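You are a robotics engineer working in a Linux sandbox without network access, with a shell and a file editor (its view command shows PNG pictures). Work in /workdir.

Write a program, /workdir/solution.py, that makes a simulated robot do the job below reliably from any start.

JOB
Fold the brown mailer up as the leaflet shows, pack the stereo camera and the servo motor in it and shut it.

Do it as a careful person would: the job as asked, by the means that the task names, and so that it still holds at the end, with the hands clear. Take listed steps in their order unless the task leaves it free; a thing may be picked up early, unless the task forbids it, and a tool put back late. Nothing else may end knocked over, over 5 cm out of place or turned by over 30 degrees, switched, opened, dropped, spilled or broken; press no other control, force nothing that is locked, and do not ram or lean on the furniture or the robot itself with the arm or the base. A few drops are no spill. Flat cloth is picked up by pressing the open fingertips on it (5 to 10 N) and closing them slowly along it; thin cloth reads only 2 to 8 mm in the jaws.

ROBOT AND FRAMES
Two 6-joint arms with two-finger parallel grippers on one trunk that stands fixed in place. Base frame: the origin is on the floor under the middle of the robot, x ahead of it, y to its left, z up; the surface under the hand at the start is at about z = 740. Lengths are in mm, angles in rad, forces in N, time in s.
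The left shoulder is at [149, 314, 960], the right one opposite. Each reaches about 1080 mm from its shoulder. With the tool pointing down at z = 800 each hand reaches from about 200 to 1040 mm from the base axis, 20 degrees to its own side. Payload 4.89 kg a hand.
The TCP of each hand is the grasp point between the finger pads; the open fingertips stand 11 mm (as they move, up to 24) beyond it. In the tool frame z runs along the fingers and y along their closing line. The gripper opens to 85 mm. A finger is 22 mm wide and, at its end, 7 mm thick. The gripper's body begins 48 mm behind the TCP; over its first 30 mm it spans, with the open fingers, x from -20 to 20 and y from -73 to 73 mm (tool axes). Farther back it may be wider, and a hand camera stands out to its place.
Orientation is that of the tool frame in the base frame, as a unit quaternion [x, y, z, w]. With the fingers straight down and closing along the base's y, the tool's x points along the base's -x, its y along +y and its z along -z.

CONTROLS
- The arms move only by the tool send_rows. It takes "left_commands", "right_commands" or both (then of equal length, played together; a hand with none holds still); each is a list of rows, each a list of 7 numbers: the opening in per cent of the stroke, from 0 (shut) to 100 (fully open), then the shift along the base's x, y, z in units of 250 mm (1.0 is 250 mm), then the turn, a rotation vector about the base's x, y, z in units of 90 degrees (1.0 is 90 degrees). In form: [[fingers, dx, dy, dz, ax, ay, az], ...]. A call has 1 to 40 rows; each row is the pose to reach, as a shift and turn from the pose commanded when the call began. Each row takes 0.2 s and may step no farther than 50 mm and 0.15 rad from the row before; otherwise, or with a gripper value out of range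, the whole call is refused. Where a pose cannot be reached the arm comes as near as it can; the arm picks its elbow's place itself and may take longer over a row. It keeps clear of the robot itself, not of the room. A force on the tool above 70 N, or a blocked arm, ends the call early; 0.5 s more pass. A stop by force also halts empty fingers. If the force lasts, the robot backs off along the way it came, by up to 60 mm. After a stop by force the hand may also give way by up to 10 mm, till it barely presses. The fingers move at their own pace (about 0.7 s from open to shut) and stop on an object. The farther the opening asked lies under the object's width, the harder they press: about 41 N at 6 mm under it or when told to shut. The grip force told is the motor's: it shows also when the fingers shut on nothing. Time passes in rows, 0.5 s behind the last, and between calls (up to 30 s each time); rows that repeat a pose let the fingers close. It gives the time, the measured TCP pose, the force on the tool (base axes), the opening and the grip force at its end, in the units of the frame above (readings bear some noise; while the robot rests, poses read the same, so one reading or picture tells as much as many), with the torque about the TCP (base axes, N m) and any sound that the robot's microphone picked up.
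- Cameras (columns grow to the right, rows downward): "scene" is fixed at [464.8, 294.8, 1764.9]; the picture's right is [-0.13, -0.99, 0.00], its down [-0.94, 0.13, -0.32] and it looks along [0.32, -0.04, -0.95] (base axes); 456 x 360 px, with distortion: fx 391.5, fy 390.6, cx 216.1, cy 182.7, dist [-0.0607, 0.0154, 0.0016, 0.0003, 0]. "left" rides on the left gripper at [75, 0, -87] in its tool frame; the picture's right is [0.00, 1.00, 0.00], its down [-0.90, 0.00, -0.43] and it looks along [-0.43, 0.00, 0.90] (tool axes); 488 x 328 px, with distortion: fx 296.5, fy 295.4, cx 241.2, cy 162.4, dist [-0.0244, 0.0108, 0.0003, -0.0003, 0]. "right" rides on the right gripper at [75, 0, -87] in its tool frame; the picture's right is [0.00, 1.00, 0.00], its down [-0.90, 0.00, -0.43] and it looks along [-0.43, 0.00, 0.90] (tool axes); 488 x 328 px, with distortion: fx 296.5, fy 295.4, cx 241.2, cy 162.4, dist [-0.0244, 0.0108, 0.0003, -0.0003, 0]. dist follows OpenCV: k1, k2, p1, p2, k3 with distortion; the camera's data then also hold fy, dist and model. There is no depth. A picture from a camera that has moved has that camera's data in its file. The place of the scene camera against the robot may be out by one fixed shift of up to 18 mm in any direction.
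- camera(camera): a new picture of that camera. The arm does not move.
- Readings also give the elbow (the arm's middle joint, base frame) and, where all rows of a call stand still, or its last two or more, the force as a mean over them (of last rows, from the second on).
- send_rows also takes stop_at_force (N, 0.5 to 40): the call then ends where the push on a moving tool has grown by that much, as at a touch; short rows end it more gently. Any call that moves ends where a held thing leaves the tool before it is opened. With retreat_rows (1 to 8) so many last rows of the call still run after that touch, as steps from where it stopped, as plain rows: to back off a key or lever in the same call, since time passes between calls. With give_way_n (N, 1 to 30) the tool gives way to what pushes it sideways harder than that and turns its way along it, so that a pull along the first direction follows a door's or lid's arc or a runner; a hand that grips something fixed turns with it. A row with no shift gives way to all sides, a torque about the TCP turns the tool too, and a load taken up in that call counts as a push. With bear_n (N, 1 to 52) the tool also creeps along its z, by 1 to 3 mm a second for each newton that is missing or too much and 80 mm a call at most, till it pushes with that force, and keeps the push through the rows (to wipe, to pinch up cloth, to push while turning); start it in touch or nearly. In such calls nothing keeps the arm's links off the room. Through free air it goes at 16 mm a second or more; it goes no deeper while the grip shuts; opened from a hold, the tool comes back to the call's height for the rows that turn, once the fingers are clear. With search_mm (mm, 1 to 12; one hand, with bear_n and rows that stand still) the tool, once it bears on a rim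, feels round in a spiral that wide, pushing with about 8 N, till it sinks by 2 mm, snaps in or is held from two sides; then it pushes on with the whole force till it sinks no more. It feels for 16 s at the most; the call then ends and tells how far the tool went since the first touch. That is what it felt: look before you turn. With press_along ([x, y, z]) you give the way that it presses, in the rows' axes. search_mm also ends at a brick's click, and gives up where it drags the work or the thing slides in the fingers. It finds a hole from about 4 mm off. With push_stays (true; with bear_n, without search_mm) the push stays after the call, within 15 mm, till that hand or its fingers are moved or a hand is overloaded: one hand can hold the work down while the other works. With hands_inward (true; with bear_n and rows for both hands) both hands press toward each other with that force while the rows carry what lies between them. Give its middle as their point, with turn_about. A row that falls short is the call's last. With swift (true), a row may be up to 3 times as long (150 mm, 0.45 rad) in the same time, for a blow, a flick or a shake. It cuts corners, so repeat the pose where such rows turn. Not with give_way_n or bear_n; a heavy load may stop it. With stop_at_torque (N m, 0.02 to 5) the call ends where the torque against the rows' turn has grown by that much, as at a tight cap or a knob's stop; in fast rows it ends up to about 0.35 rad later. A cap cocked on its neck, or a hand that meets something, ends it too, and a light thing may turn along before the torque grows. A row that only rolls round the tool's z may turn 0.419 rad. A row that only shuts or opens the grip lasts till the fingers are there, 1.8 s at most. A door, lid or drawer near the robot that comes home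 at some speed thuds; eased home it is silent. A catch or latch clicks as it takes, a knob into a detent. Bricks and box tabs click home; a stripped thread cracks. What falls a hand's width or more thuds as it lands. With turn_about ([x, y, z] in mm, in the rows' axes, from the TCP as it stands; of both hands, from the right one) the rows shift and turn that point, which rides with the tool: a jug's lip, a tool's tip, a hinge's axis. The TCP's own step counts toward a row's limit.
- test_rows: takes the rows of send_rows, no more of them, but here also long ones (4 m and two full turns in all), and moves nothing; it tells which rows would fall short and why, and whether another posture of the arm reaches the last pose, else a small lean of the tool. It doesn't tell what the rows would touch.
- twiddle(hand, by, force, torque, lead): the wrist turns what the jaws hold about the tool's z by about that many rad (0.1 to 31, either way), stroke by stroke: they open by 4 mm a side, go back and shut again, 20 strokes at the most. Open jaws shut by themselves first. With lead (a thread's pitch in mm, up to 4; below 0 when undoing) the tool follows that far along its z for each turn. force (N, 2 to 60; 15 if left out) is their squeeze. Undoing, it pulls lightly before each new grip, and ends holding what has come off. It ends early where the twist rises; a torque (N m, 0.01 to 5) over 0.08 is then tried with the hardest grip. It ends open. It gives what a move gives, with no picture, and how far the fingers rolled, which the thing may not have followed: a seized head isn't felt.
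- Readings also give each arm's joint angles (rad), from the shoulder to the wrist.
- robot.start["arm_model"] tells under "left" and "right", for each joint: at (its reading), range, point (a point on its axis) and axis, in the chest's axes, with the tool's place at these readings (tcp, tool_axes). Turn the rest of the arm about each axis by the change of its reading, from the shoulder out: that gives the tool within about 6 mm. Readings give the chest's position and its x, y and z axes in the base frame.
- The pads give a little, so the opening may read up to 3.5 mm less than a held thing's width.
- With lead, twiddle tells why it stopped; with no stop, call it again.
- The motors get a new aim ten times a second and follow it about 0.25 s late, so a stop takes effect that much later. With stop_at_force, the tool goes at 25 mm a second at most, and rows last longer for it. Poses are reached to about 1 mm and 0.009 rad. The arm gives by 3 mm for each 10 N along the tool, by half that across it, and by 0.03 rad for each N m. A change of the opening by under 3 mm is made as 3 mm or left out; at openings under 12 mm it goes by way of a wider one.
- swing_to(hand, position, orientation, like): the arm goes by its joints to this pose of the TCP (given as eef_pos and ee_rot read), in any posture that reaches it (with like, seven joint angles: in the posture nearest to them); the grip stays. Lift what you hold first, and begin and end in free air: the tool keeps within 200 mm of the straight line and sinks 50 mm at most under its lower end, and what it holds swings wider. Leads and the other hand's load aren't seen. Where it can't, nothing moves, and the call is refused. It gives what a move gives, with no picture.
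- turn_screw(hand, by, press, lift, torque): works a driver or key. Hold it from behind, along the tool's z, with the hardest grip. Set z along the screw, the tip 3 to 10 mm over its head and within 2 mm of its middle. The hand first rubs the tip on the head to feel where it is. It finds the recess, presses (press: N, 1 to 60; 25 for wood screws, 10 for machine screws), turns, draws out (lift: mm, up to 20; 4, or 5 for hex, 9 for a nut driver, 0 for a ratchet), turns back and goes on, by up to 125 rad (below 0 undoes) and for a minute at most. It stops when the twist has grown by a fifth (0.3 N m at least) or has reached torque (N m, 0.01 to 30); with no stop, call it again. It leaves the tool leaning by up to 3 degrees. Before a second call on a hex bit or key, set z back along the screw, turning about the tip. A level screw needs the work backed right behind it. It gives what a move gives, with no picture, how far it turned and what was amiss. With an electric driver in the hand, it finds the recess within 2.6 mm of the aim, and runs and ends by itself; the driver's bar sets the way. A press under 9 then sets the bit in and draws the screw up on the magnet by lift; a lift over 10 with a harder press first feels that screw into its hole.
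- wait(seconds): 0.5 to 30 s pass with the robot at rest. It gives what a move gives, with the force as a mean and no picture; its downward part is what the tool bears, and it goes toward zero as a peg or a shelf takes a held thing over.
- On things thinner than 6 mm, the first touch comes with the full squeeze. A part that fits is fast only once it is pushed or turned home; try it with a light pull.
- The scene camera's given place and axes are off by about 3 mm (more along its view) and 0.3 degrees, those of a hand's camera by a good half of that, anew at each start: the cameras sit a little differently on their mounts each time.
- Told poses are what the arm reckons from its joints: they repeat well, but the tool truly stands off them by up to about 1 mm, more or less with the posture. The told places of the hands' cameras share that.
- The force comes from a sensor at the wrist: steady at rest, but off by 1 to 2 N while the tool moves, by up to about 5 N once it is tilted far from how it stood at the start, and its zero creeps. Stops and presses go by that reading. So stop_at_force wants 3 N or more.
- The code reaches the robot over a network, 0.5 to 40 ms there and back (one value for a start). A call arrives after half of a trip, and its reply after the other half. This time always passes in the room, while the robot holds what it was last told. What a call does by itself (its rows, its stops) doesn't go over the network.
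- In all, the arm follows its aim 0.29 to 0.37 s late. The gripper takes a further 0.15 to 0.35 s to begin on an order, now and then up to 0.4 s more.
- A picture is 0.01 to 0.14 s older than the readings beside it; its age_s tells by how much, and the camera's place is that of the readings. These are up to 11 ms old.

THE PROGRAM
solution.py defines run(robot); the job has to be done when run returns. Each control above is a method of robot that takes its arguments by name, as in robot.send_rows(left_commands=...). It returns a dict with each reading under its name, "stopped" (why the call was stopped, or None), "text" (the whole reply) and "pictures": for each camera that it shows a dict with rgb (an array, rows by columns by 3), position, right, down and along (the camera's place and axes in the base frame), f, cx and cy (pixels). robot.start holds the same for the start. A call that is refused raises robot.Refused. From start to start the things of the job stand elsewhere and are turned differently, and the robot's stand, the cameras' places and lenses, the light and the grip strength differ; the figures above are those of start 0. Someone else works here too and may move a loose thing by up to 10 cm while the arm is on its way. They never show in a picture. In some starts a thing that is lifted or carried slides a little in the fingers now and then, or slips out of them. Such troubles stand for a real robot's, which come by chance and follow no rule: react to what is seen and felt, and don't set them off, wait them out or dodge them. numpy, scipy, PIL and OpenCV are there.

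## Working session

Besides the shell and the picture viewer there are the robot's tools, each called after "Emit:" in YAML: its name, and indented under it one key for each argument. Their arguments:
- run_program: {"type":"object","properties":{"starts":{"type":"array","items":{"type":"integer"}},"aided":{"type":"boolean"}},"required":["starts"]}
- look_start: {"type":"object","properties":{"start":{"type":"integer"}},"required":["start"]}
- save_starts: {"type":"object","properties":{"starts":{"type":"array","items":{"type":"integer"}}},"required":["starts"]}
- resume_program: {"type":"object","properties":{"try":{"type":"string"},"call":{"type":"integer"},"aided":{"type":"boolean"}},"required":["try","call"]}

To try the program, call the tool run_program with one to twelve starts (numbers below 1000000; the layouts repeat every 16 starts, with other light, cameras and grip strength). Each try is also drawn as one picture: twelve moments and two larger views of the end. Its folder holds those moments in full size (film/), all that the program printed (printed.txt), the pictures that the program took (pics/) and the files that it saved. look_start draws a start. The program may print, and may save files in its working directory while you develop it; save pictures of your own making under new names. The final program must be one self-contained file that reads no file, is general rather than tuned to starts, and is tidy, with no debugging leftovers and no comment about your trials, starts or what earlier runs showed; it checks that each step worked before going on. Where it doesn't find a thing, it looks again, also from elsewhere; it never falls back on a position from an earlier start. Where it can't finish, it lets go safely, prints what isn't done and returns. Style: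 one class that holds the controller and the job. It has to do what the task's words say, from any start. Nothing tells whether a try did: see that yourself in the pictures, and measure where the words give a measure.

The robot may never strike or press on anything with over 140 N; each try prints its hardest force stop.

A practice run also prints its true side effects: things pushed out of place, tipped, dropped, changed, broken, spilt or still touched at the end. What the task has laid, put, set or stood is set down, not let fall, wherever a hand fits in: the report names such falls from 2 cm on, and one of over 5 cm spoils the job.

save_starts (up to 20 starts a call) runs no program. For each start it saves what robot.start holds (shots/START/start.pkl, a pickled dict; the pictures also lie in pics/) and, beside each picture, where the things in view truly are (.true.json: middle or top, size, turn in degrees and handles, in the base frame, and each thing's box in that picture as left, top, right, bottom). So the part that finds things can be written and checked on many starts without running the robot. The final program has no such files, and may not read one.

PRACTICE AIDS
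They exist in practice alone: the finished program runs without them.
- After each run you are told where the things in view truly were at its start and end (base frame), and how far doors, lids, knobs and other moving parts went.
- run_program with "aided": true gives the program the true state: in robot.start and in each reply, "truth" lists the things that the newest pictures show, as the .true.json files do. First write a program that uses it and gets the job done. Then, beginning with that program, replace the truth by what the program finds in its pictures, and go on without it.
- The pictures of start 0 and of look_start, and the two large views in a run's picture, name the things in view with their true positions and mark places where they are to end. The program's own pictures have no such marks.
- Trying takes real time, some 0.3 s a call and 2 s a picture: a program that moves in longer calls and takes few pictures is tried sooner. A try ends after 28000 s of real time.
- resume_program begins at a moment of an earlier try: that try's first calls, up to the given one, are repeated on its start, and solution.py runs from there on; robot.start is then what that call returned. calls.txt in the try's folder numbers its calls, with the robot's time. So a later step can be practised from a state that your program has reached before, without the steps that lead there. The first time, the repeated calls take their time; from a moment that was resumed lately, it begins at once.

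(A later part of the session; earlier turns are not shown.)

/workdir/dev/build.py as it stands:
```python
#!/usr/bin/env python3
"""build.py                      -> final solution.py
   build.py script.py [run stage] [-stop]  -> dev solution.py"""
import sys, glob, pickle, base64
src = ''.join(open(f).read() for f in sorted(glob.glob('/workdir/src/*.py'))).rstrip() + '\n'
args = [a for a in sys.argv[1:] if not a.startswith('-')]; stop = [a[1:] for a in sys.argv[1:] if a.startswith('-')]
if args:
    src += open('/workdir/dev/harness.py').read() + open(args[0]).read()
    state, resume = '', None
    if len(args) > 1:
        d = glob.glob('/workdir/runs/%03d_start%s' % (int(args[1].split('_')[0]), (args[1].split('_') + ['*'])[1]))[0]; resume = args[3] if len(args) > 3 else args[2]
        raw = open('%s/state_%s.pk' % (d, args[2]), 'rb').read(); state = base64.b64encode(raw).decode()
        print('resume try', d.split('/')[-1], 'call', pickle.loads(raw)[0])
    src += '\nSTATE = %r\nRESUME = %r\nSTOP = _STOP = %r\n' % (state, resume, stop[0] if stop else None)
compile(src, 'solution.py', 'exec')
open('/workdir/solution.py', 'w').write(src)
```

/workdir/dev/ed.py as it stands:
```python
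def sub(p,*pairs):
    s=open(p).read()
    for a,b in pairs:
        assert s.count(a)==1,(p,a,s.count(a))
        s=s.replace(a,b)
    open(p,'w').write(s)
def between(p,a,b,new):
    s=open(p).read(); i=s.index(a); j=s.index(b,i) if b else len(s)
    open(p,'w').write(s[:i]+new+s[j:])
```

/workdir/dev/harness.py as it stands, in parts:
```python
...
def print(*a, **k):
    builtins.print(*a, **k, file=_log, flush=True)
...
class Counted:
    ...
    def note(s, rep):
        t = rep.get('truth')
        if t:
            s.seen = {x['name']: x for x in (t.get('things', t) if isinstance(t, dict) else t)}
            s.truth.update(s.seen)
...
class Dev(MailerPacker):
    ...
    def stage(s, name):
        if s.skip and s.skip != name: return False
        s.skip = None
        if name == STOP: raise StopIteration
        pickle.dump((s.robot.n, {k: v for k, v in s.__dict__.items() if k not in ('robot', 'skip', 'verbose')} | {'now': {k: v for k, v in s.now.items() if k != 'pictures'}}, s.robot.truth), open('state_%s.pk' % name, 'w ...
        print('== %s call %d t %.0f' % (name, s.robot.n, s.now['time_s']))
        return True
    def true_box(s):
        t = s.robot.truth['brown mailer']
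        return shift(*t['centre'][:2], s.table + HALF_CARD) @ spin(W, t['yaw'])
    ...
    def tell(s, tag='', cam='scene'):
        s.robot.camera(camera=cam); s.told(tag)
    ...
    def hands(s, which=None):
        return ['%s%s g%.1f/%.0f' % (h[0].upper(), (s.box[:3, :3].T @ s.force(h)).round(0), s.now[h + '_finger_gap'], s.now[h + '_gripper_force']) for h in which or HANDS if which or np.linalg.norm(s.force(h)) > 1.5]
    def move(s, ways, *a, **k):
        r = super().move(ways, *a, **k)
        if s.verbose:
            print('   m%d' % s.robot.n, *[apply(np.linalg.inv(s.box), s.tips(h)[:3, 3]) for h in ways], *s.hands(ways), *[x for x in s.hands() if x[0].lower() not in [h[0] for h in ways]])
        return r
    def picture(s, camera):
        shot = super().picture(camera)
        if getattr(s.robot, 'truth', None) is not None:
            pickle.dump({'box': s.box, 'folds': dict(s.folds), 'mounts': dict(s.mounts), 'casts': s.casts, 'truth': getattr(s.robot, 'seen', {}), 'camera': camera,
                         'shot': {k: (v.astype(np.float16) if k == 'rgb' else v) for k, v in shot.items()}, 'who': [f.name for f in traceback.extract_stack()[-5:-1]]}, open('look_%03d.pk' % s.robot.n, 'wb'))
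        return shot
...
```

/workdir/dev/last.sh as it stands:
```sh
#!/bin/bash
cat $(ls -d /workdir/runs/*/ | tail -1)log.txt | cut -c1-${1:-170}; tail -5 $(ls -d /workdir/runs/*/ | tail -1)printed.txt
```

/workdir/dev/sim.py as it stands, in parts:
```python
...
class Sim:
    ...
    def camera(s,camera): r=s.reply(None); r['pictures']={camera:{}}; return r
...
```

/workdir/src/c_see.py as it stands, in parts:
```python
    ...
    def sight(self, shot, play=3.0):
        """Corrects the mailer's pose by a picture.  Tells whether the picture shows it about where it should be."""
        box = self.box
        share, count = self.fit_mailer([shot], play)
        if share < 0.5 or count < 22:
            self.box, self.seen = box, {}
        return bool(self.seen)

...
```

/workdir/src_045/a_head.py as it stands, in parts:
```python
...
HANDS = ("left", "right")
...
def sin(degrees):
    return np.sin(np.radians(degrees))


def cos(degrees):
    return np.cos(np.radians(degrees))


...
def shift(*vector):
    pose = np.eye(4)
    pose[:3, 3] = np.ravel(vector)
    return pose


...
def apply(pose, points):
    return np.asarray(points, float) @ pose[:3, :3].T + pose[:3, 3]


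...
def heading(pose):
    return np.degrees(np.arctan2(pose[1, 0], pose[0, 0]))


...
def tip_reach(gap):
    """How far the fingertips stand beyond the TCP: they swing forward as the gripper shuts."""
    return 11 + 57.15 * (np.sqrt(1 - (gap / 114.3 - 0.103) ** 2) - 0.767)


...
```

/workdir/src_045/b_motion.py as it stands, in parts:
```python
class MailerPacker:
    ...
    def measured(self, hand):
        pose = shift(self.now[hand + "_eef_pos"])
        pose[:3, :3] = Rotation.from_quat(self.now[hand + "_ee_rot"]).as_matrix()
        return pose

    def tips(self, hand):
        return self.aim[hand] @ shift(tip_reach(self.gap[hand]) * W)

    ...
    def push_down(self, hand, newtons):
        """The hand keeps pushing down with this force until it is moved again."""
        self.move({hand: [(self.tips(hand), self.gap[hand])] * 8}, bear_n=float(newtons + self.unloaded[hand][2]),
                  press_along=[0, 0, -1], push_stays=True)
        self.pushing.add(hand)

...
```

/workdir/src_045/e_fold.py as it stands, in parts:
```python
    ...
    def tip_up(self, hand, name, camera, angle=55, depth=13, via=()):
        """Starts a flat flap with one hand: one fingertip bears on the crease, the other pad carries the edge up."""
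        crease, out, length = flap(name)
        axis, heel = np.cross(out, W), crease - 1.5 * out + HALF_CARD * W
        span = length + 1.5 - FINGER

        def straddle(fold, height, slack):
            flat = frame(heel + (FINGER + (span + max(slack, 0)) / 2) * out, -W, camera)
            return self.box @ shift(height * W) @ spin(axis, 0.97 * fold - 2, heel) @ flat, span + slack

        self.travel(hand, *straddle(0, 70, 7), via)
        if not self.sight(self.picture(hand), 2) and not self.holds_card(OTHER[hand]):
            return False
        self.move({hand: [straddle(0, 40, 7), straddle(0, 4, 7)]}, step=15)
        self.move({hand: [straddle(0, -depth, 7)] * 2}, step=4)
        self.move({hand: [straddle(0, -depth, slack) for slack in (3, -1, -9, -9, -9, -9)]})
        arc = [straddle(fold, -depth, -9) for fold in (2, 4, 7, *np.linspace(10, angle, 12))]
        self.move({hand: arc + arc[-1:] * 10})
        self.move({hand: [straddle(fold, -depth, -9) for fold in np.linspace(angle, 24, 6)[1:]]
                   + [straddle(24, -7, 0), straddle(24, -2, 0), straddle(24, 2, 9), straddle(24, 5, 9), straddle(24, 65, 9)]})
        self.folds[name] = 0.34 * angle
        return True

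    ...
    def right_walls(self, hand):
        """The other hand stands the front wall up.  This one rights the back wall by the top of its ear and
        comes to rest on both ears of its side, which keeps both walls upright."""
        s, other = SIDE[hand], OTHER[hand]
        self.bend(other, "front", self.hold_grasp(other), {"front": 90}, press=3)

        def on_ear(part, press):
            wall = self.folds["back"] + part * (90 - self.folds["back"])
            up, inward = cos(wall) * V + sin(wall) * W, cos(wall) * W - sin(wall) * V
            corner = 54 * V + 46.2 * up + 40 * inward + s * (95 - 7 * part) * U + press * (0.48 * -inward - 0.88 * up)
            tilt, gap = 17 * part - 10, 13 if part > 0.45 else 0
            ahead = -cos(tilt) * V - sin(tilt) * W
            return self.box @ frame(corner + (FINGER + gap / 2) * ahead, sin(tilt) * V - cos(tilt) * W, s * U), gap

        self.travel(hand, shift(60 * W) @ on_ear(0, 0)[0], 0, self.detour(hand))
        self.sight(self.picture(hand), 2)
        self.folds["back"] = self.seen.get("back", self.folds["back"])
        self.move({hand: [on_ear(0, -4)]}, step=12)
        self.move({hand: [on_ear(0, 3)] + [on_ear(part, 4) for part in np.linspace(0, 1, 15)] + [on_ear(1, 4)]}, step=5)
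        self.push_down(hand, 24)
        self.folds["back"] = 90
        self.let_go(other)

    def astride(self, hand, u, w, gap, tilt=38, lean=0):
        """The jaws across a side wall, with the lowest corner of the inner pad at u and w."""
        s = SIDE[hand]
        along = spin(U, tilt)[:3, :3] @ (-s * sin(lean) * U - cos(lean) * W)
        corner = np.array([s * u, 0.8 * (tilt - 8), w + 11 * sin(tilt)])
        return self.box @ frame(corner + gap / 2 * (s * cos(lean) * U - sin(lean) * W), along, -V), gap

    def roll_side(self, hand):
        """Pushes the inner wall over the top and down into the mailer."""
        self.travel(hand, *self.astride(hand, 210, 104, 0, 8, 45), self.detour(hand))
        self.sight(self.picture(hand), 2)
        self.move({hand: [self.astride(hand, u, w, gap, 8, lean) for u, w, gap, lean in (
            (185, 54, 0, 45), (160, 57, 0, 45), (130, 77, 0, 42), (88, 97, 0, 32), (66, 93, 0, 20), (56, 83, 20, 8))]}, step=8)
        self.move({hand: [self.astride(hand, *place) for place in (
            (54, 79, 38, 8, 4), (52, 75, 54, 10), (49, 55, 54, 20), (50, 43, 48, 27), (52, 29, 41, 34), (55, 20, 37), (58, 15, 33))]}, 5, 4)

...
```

View /workdir/pics/m.png

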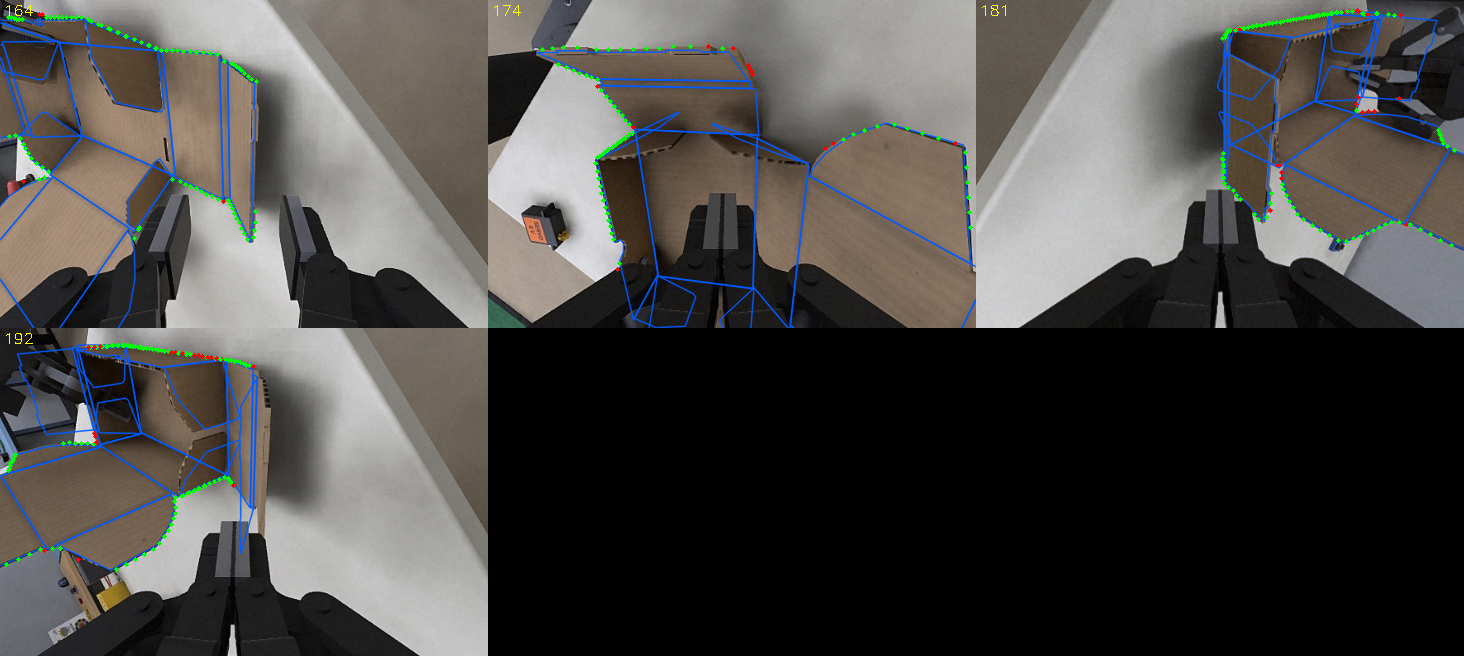

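```bash
cd /workdir; python3 - <<'EOF'
exec(open('dev/ed.py').read())
sub('src/e_fold.py',
("""        self.sight(self.picture(hand), 2)
        self.folds["back"] = self.seen.get("back", self.folds["back"])
        self.move({hand: [on_ear(0, -4)]}""","""        self.move({hand: [on_ear(0, -4)]}"""),
("s * (95 - 7 * part) * U","s * (95 - 9 * part) * U"),
(""" + [on_ear(1, 4)]}, step=5)
        self.push_down(hand, 24)
        self.folds["back"] = 90
""","""
                   + [(shift(-3 * s * self.box[:3, 0]) @ on_ear(1, 4)[0], 13)] * 2}, step=5)
        self.push_down(hand, 15)
        self.folds.update({"back": 90, hand + " back ear": 88, hand + " front ear": 88})
"""),
("self.astride(hand, 210, 104, 0, 8, 45)","self.astride(hand, 216, 104, 0, 8, 45)"),
("(185, 54, 0, 45), (160, 57, 0, 45)","(216, 44, 0, 45), (190, 36, 0, 45), (160, 55, 0, 45)"))
open('dev/s8.py','w').write('''def note(b, hand, tag=''):
    b.robot.camera(camera=hand); t = b.robot.truth; g = lambda n: t.get('brown mailer ' + n, {}).get('now', np.nan)
    o, p, i = g(hand + ' outer wall'), g(hand + ' wall top'), g(hand + ' inner wall')
    u = 88 + 59 * cos(o) + 7 * cos(o + p) + 59.5 * cos(o + p + i); w = 59 * sin(o) + 7 * sin(o + p) + 59.5 * sin(o + p + i)
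    D = np.linalg.inv(b.box) @ b.true_box(); m = apply(np.linalg.inv(b.box), (b.measured(hand) @ shift(tip_reach(b.gap[hand]) * W))[:3, 3])
    print('%s %d o%.1f t%.1f i%.1f tab %.1f %.1f f%.1f b%.1f' % (tag, b.robot.n, o, p, i, u, w, g('front wall'), g('back wall')), 'd', D[:2, 3], '%.0f' % heading(D), 'at', m, *b.hands(HANDS))
def script(b):
    h = 'right'
    if b.stage('lock_right'):
        b.right_walls('left'); b.tell('', 'left'); b.roll_side(h); note(b, h, 'rolled')
        b.move({h: [b.astride(h, u, 15 - (u - 60) / 5, 87 - u) for u in (60, 63, 66, 69, 72, 75)]}); note(b, h, 'squeeze')
    if b.stage('seat'):
        b.move({h: [b.astride(h, 85, 11, 0)] * 5}); note(b, h, 'pinch')
        b.move({h: [b.astride(h, 78, 11, 21)] * 3}); note(b, h, 'ease')
        for w in (10, 5, 1, -3, -7, -10, -13):
            b.move({h: [b.astride(h, 82.5, w, 21, 38, -5)]}, step=2); note(b, h, 'w%d' % w)
        for u in (84.5, 86.5):
            b.move({h: [b.astride(h, u, -13, 21, 38, -5)]}, step=2); note(b, h, 'u%d' % u)
''')
EOF
dev/build.py dev/s8.py 46_4 lock_right
```

```text
resume try 046_start4 call 163
```

Emit:
resume_program:
  try: "046_start4"
  call: 163
  aided: true

```text
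start 4: the program ran to its end; ended at 462 s after 37 calls; force stops 0; side effects: parts mailer left back ear is still touched; parts mailer right roll is still touched; parts mailer right inner is still touched; parts mailer left front ear is still touched; parts mailer left dust is still touched; picture: runs/047_start4/film.png
truly, at the start (base frame, mm): brown mailer middle [715.0, 139.0, 741.0], turned 159.0 degrees; stereo camera middle [1025.0, 136.0, 750.0], turned 119.0 degrees; brown mailer inside top [713.0, 135.0, 743.0], turned 159.0 degrees; servo motor middle [448.0, 20.0, 749.0], turned -177.0 degrees; brown mailer right front ear middle [643.0, 255.0, 741.0], turned to -0.0 degrees (shut 90.0, open 0.0); brown mailer front wall middle [745.0, 216.0, 741.0], turned to 0.0 degrees (shut 90.0, open 0.0); brown mailer tuck flap middle [626.0, -88.0, 741.0], turned to -0.0 degrees (shut 90.0, open 0.0); mailer leaflet middle [775.0, -251.0, 873.0], turned -179.0 degrees; brown mailer right outer wall middle [605.0, 182.0, 741.0], turned to -0.0 degrees (shut 90.0, open 0.0); brown mailer right wall top middle [574.0, 194.0, 741.0], turned to 0.0 degrees (shut 90.0, open 0.0); brown mailer right lid wing middle [562.0, 20.0, 741.0], turned to 0.0 degrees (shut 90.0, open 0.0); brown mailer lid middle [654.0, -15.0, 741.0], turned to -0.0 degrees (shut 90.0, open 0.0); brown mailer right inner wall middle [544.0, 206.0, 741.0], turned to 0.0 degrees (shut 90.0, open 0.0); brown mailer left front ear middle [846.0, 176.0, 741.0], turned to -0.0 degrees (shut 90.0, open 0.0); brown mailer left lid wing middle [746.0, -51.0, 741.0], turned to 0.0 degrees (shut 90.0, open 0.0); brown mailer right back ear middle [584.0, 102.0, 741.0], turned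 to 0.0 degrees (shut 90.0, open 0.0)
truly, at the end (base frame, mm): brown mailer middle [420.0, 12.0, 741.0], turned -90.0 degrees; stereo camera middle [1025.0, 136.0, 750.0], turned 119.0 degrees; brown mailer inside top [424.0, 12.0, 743.0], turned -90.0 degrees; servo motor middle [240.0, -9.0, 749.0], turned 90.0 degrees; brown mailer right outer wall middle [420.0, -76.0, 771.0], turned to 89.9 degrees (shut 90.0, open 0.0); brown mailer right wall top middle [420.0, -73.0, 802.0], turned to 70.7 degrees (shut 90.0, open 0.0); brown mailer right front ear middle [390.0, -73.0, 769.0], turned to 89.5 degrees (shut 90.0, open 0.0); brown mailer left front ear middle [390.0, 98.0, 769.0], turned to 87.6 degrees (shut 90.0, open 0.0); brown mailer left back ear middle [449.0, 97.0, 769.0], turned to 89.7 degrees (shut 90.0, open 0.0); brown mailer left outer wall middle [419.0, 122.0, 762.0], turned to 42.4 degrees (shut 90.0, open 0.0); brown mailer left wall top middle [419.0, 147.0, 784.0], turned to 0.3 degrees (shut 90.0, open 0.0); brown mailer left inner wall middle [419.0, 160.0, 813.0], turned to 25.7 degrees (shut 90.0, open 0.0); brown mailer left lid wing middle [472.0, 111.0, 853.0], turned to -0.4 degrees (shut 90.0, open 0.0); brown mailer right lid wing middle [474.0, -86.0, 853.0], turned to -1.5 degrees (shut 90.0, open 0.0); brown mailer back wall middle [473.0, 12.0, 771.0], turned to 91.4 degrees (shut 90.0, open 0.0); brown mailer front wall middle [366.0, 12.0, 771.0], turned to 91.4 degrees (shut 90.0, open 0.0)
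truly, parts that move: brown mailer right front ear turns from 90 (shut) to 0 (open) degrees: -0 at the start, -0 to 135.4 on the way, 89.5 at the end; brown mailer front wall turns from 90 (shut) to 0 (open) degrees: 0 at the start, 0 to 123.1 on the way, 91.4 at the end; brown mailer tuck flap turns from 90 (shut) to 0 (open) degrees: -0 at the start, -0 to -0 on the way, -0 at the end; brown mailer right outer wall turns from 90 (shut) to 0 (open) degrees: -0 at the start, -0.2 to 90.6 on the way, 89.9 at the end; brown mailer right wall top turns from 90 (shut) to 0 (open) degrees: 0 at the start, -1.7 to 70.7 on the way, 70.7 at the end; brown mailer right lid wing turns from 90 (shut) to 0 (open) degrees: 0 at the start, -3.9 to 0 on the way, -1.5 at the end; brown mailer lid turns from 90 (shut) to 0 (open) degrees: -0 at the start, -4.5 to 0.4 on the way, -4.5 at the end; brown mailer right inner wall turns from 90 (shut) to 0 (open) degrees: 0 at the start, 0 to 140.8 on the way, 109.3 at the end
```

```bash
cd /workdir; dev/last.sh 210 | sed 's/  */ /g; s/ z74[12] tilt0//'
```

```text
== lock_right call 163 t 412
 T b92 f92 lbe92 lfe90 li25 lo42 l-4 rfe87 ri33 | d [-0.1 2. ] -0 L[-0. -0. 14.] g13.3/0
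 fit173 roll_side r 0.71/150 moved [ 0.6 0.5 -0.5] err [ 0.7 -1.4 -0.1] l0/-4 |
rolled 176 o90.4 t9.9 i140.8 tab 57.6 13.8 f92.4 b92.5 d [-0.7 1.4] 0 at [73.8 24.3 22.6] L[-0. -1. 15.] g13.3/0 R[-1. -2. 2.] g33.5/0
squeeze 178 o90.6 t44.9 i127.3 tab 74.9 4.9 f92.4 b92.5 d [-0.7 1.4] 0 at [81.2 24.1 20.5] L[-1. -1. 16.] g13.3/0 R[-0. 0. 6.] g14.4/11
== seat call 178 t 449
pinch 180 o90.5 t56.2 i123.1 tab 81.4 3.3 f92.4 b92.5 d [-0.7 1.4] 0 at [84. 24.3 19.1] L[-0. -1. 16.] g13.3/0 R[-5. -3. 6.] g9.2/37
ease 182 o90.5 t55.1 i121.8 tab 79.0 3.5 f92.4 b92.5 d [-0.7 1.4] 0 at [87.9 24.1 16.9] L[-0. -1. 16.] g13.3/0 R[-2. -2. -0.] g21.2/1
w10 184 o90.6 t56.6 i122.5 tab 81.2 3.3 f92.4 b92.5 d [1.3 2.4] 0 at [91.3 24.5 18.3] L[-1. -1. 16.] g13.3/0 R[-6. -1. -1.] g21.6/3
w5 186 o90.5 t58.2 i121.3 tab 81.5 3.1 f92.4 b92.5 d [1.3 2.4] 0 at [91.1 24.6 14.3] L[ 1. -1. 14.] g13.3/0 R[-4. -1. 4.] g21.2/2
w1 188 o90.5 t59.2 i120.3 tab 81.4 3.0 f92.4 b92.5 d [1.3 2.4] 0 at [91.2 24.5 13.5] L[ 1. -1. 14.] g13.3/0 R[-6. -1. 14.] g21.2/2
w-3 190 o90.1 t67.5 i112.4 tab 81.4 2.2 f92.4 b92.5 d [1.3 2.4] 0 at [91.1 23.9 12. ] L[ 1. -1. 14.] g13.3/0 R[-5. -1. 21.] g21.2/1
w-7 192 o90.0 t68.4 i111.6 tab 81.5 2.1 f92.4 b92.5 d [1.3 2.4] 0 at [90.9 23.6 11.4] L[ 1. -1. 14.] g13.3/0 R[-3. 0. 31.] g21.2/1
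w-10 194 o90.0 t69.3 i110.6 tab 81.3 2.0 f92.4 b92.5 d [1.3 2.4] 0 at [90.9 23.4 10.9] L[ 0. -1. 14.] g13.3/0 R[-2. -2. 37.] g21.2/1
w-13 196 o89.9 t70.1 i109.6 tab 81.1 1.9 f92.4 b92.5 d [1.3 2.4] 0 at [90.7 23.2 10.4] L[ 0. -0. 14.] g13.3/0 R[-2. -1. 46.] g21.2/1
u84 198 o89.9 t70.5 i109.3 tab 81.2 1.8 f92.4 b92.5 d [1.3 2.4] 0 at [91. 23.2 10.4] L[ 1. -1. 14.] g13.3/0 R[-8. -1. 43.] g21.2/2
u86 200 o89.9 t70.7 i109.3 tab 81.4 1.8 f92.4 b92.5 d [1.3 2.4] 0 at [91.4 23.1 10.5] L[ 0. -1. 14.] g13.3/0 R[-13. -0. 43.] g21.2/1
== end call 200 t 462
```

```bash
cd /workdir; grep -B1 -A0 "click" runs/046_start{6,8,11}/log.txt | cut -c1-60 | tr '\n' ' '; python3 - <<'EOF'
exec(open('dev/ed.py').read())
sub('dev/s8.py',("""        b.move({h: [b.astride(h, 78, 11, 21)] * 3})""","""        b.move({'left': [(shift(5 * W) @ b.tips('left'), b.gap['left'])]}); note(b, h, 'lift')
        b.move({h: [b.astride(h, 78, 11, 21)] * 3})"""),("(10, 5, 1, -3, -7, -10, -13)","(10, 3, -3, -6, -9, -12, -15)"))
EOF
dev/build.py dev/s8.py 46_4 lock_right
```

```text
runs/046_start6/log.txt-  fit253 roll_side r 0.68/135 moved  runs/046_start6/log.txt:   [259] heard: click, click -- runs/046_start6/log.txt-  fit264 roll_side l 0.65/159 moved  runs/046_start6/log.txt:   [270] heard: click, click -- runs/046_start8/log.txt-  fit183 roll_side r 0.71/132 moved  runs/046_start8/log.txt:   [189] heard: click, click -- runs/046_start8/log.txt-  fit194 roll_side l 0.68/165 moved  runs/046_start8/log.txt:   [198] heard: click, click -- runs/046_start11/log.txt-   [204] stopped in row 19 (right h runs/046_start11/log.txt:   [209] heard: click, click -- runs/046_start11/log.txt-  fit214 roll_side l 0.66/147 moved runs/046_start11/log.txt:   [220] heard: click, click resume try 046_start4 call 163
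```

Emit:
resume_program:
  try: "046_start4"
  call: 163
  aided: true

```text
start 4: the program ran to its end; ended at 464 s after 39 calls; force stops 0; side effects: parts mailer left front ear is still touched; parts mailer left back ear is still touched; parts mailer right roll is still touched; parts mailer right inner is still touched; parts mailer left dust is still touched; picture: runs/048_start4/film.png
truly, at the start (base frame, mm): brown mailer middle [715.0, 139.0, 741.0], turned 159.0 degrees; stereo camera middle [1025.0, 136.0, 750.0], turned 119.0 degrees; brown mailer inside top [713.0, 135.0, 743.0], turned 159.0 degrees; servo motor middle [448.0, 20.0, 749.0], turned -177.0 degrees; brown mailer right front ear middle [643.0, 255.0, 741.0], turned to -0.0 degrees (shut 90.0, open 0.0); brown mailer front wall middle [745.0, 216.0, 741.0], turned to 0.0 degrees (shut 90.0, open 0.0); brown mailer tuck flap middle [626.0, -88.0, 741.0], turned to -0.0 degrees (shut 90.0, open 0.0); mailer leaflet middle [775.0, -251.0, 873.0], turned -179.0 degrees; brown mailer right outer wall middle [605.0, 182.0, 741.0], turned to -0.0 degrees (shut 90.0, open 0.0); brown mailer right wall top middle [574.0, 194.0, 741.0], turned to 0.0 degrees (shut 90.0, open 0.0); brown mailer right lid wing middle [562.0, 20.0, 741.0], turned to 0.0 degrees (shut 90.0, open 0.0); brown mailer lid middle [654.0, -15.0, 741.0], turned to -0.0 degrees (shut 90.0, open 0.0); brown mailer right inner wall middle [544.0, 206.0, 741.0], turned to 0.0 degrees (shut 90.0, open 0.0); brown mailer left front ear middle [846.0, 176.0, 741.0], turned to -0.0 degrees (shut 90.0, open 0.0); brown mailer left lid wing middle [746.0, -51.0, 741.0], turned to 0.0 degrees (shut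 90.0, open 0.0); brown mailer right back ear middle [584.0, 102.0, 741.0], turned to 0.0 degrees (shut 90.0, open 0.0)
truly, at the end (base frame, mm): brown mailer middle [420.0, 11.0, 741.0], turned -90.0 degrees; stereo camera middle [1025.0, 136.0, 750.0], turned 119.0 degrees; brown mailer inside top [424.0, 11.0, 743.0], turned -90.0 degrees; servo motor middle [240.0, -9.0, 749.0], turned 90.0 degrees; brown mailer right outer wall middle [421.0, -78.0, 771.0], turned to 89.9 degrees (shut 90.0, open 0.0); brown mailer right front ear middle [391.0, -75.0, 769.0], turned to 89.5 degrees (shut 90.0, open 0.0); brown mailer left front ear middle [390.0, 97.0, 769.0], turned to 87.0 degrees (shut 90.0, open 0.0); brown mailer left back ear middle [449.0, 97.0, 769.0], turned to 86.9 degrees (shut 90.0, open 0.0); brown mailer left outer wall middle [419.0, 121.0, 761.0], turned to 40.8 degrees (shut 90.0, open 0.0); brown mailer left wall top middle [419.0, 146.0, 782.0], turned to 0.3 degrees (shut 90.0, open 0.0); brown mailer left inner wall middle [419.0, 160.0, 811.0], turned to 25.7 degrees (shut 90.0, open 0.0); brown mailer left lid wing middle [472.0, 110.0, 854.0], turned to -0.5 degrees (shut 90.0, open 0.0); brown mailer right lid wing middle [474.0, -88.0, 853.0], turned to -1.4 degrees (shut 90.0, open 0.0); brown mailer back wall middle [473.0, 11.0, 771.0], turned to 91.3 degrees (shut 90.0, open 0.0); brown mailer front wall middle [367.0, 10.0, 771.0], turned to 91.4 degrees (shut 90.0, open 0.0); brown mailer lid middle [473.0, 11.0, 853.0], turned to -1.7 degrees (shut 90.0, open 0.0)
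truly, parts that move: brown mailer right front ear turns from 90 (shut) to 0 (open) degrees: -0 at the start, -0 to 90.3 on the way, 89.5 at the end; brown mailer front wall turns from 90 (shut) to 0 (open) degrees: 0 at the start, 0 to 92.5 on the way, 91.4 at the end; brown mailer tuck flap turns from 90 (shut) to 0 (open) degrees: -0 at the start, -0 to -0 on the way, -0 at the end; brown mailer right outer wall turns from 90 (shut) to 0 (open) degrees: -0 at the start, -0 to 90.6 on the way, 89.9 at the end; brown mailer right wall top turns from 90 (shut) to 0 (open) degrees: 0 at the start, -0.5 to 70.1 on the way, 69.5 at the end; brown mailer right lid wing turns from 90 (shut) to 0 (open) degrees: 0 at the start, -3.9 to 0 on the way, -1.4 at the end; brown mailer lid turns from 90 (shut) to 0 (open) degrees: -0 at the start, -4.4 to -0 on the way, -1.7 at the end; brown mailer right inner wall turns from 90 (shut) to 0 (open) degrees: 0 at the start, 0 to 140.9 on the way, 109.2 at the end
```

```bash
cd /workdir; dev/last.sh 210 | sed 's/  */ /g; s/ z74[12] tilt0//' | tail -14
```

```text
== seat call 178 t 449
pinch 180 o90.5 t55.9 i123.4 tab 81.4 3.4 f92.5 b92.5 d [-0.5 1.3] 0 at [83.6 23.8 18.8] L[ 0. -0. 14.] g13.3/0 R[-4. -2. 3.] g9.2/41
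lift 182 o90.5 t57.0 i122.4 tab 81.5 3.3 f92.5 b92.5 d [0.5 2.3] 0 at [84.4 24.1 19. ] L[-0. -0. 4.] g12.7/0 R[-2. -0. 2.] g9.2/41
ease 184 o90.4 t52.8 i122.0 tab 77.0 3.9 f92.5 b92.5 d [0.5 2.3] 0 at [87.4 24.1 17.7] L[-0. 0. 5.] g12.7/0 R[-1. -2. -1.] g21.2/1
w10 186 o90.5 t54.6 i122.9 tab 79.7 3.5 f92.5 b92.5 d [2.5 2.3] 0 at [91.7 24.4 18.7] L[ 1. -0. 5.] g13.3/0 R[-4. -2. -0.] g21.2/2
w3 188 o90.5 t56.7 i121.6 tab 80.4 3.3 f92.5 b92.5 d [2.5 2.3] 0 at [91.9 24.3 13.6] L[2. 0. 5.] g13.3/0 R[-3. -1. 7.] g21.2/1
w-3 190 o90.0 t68.4 i110.6 tab 80.5 2.1 f92.5 b92.5 d [2.5 2.3] 0 at [91.8 23.8 11.8] L[1. 1. 4.] g13.3/0 R[-2. -1. 19.] g20.8/0
w-6 192 o89.9 t69.2 i109.6 tab 80.2 2.0 f92.5 b92.5 d [2.5 2.3] 0 at [91.6 23.7 11.3] L[1. 1. 4.] g13.3/0 R[-0. -3. 25.] g20.8/0
w-9 194 o89.9 t69.5 i109.3 tab 80.2 2.0 f92.5 b92.5 d [2.5 2.3] 0 at [91.7 23. 10.7] L[1. 1. 4.] g13.3/0 R[ 0. -1. 33.] g20.8/0
w-12 196 o89.8 t69.8 i108.9 tab 80.1 2.0 f92.5 b92.5 d [2.5 2.3] 0 at [91.5 22.6 10.2] L[1. 1. 4.] g13.3/0 R[ 1. -1. 41.] g20.8/0
w-15 198 o89.8 t70.1 i108.7 tab 80.2 1.9 f92.5 b92.5 d [2.5 2.3] 0 at [91.3 22.5 10. ] L[1. 1. 4.] g13.3/0 R[ 1. -1. 47.] g20.8/0
u84 200 o89.9 t69.5 i109.2 tab 80.1 2.0 f92.5 b92.5 d [2.5 2.3] 0 at [91.6 22.6 10.2] L[1. 1. 4.] g13.3/0 R[-6. -0. 42.] g21.2/1
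u86 202 o89.9 t69.5 i109.2 tab 80.1 2.0 f92.5 b92.5 d [2.5 2.3] 0 at [92. 22.6 10.3] L[1. 1. 4.] g13.3/0 R[-13. -1. 41.] g21.2/2
== end call 202 t 464
```

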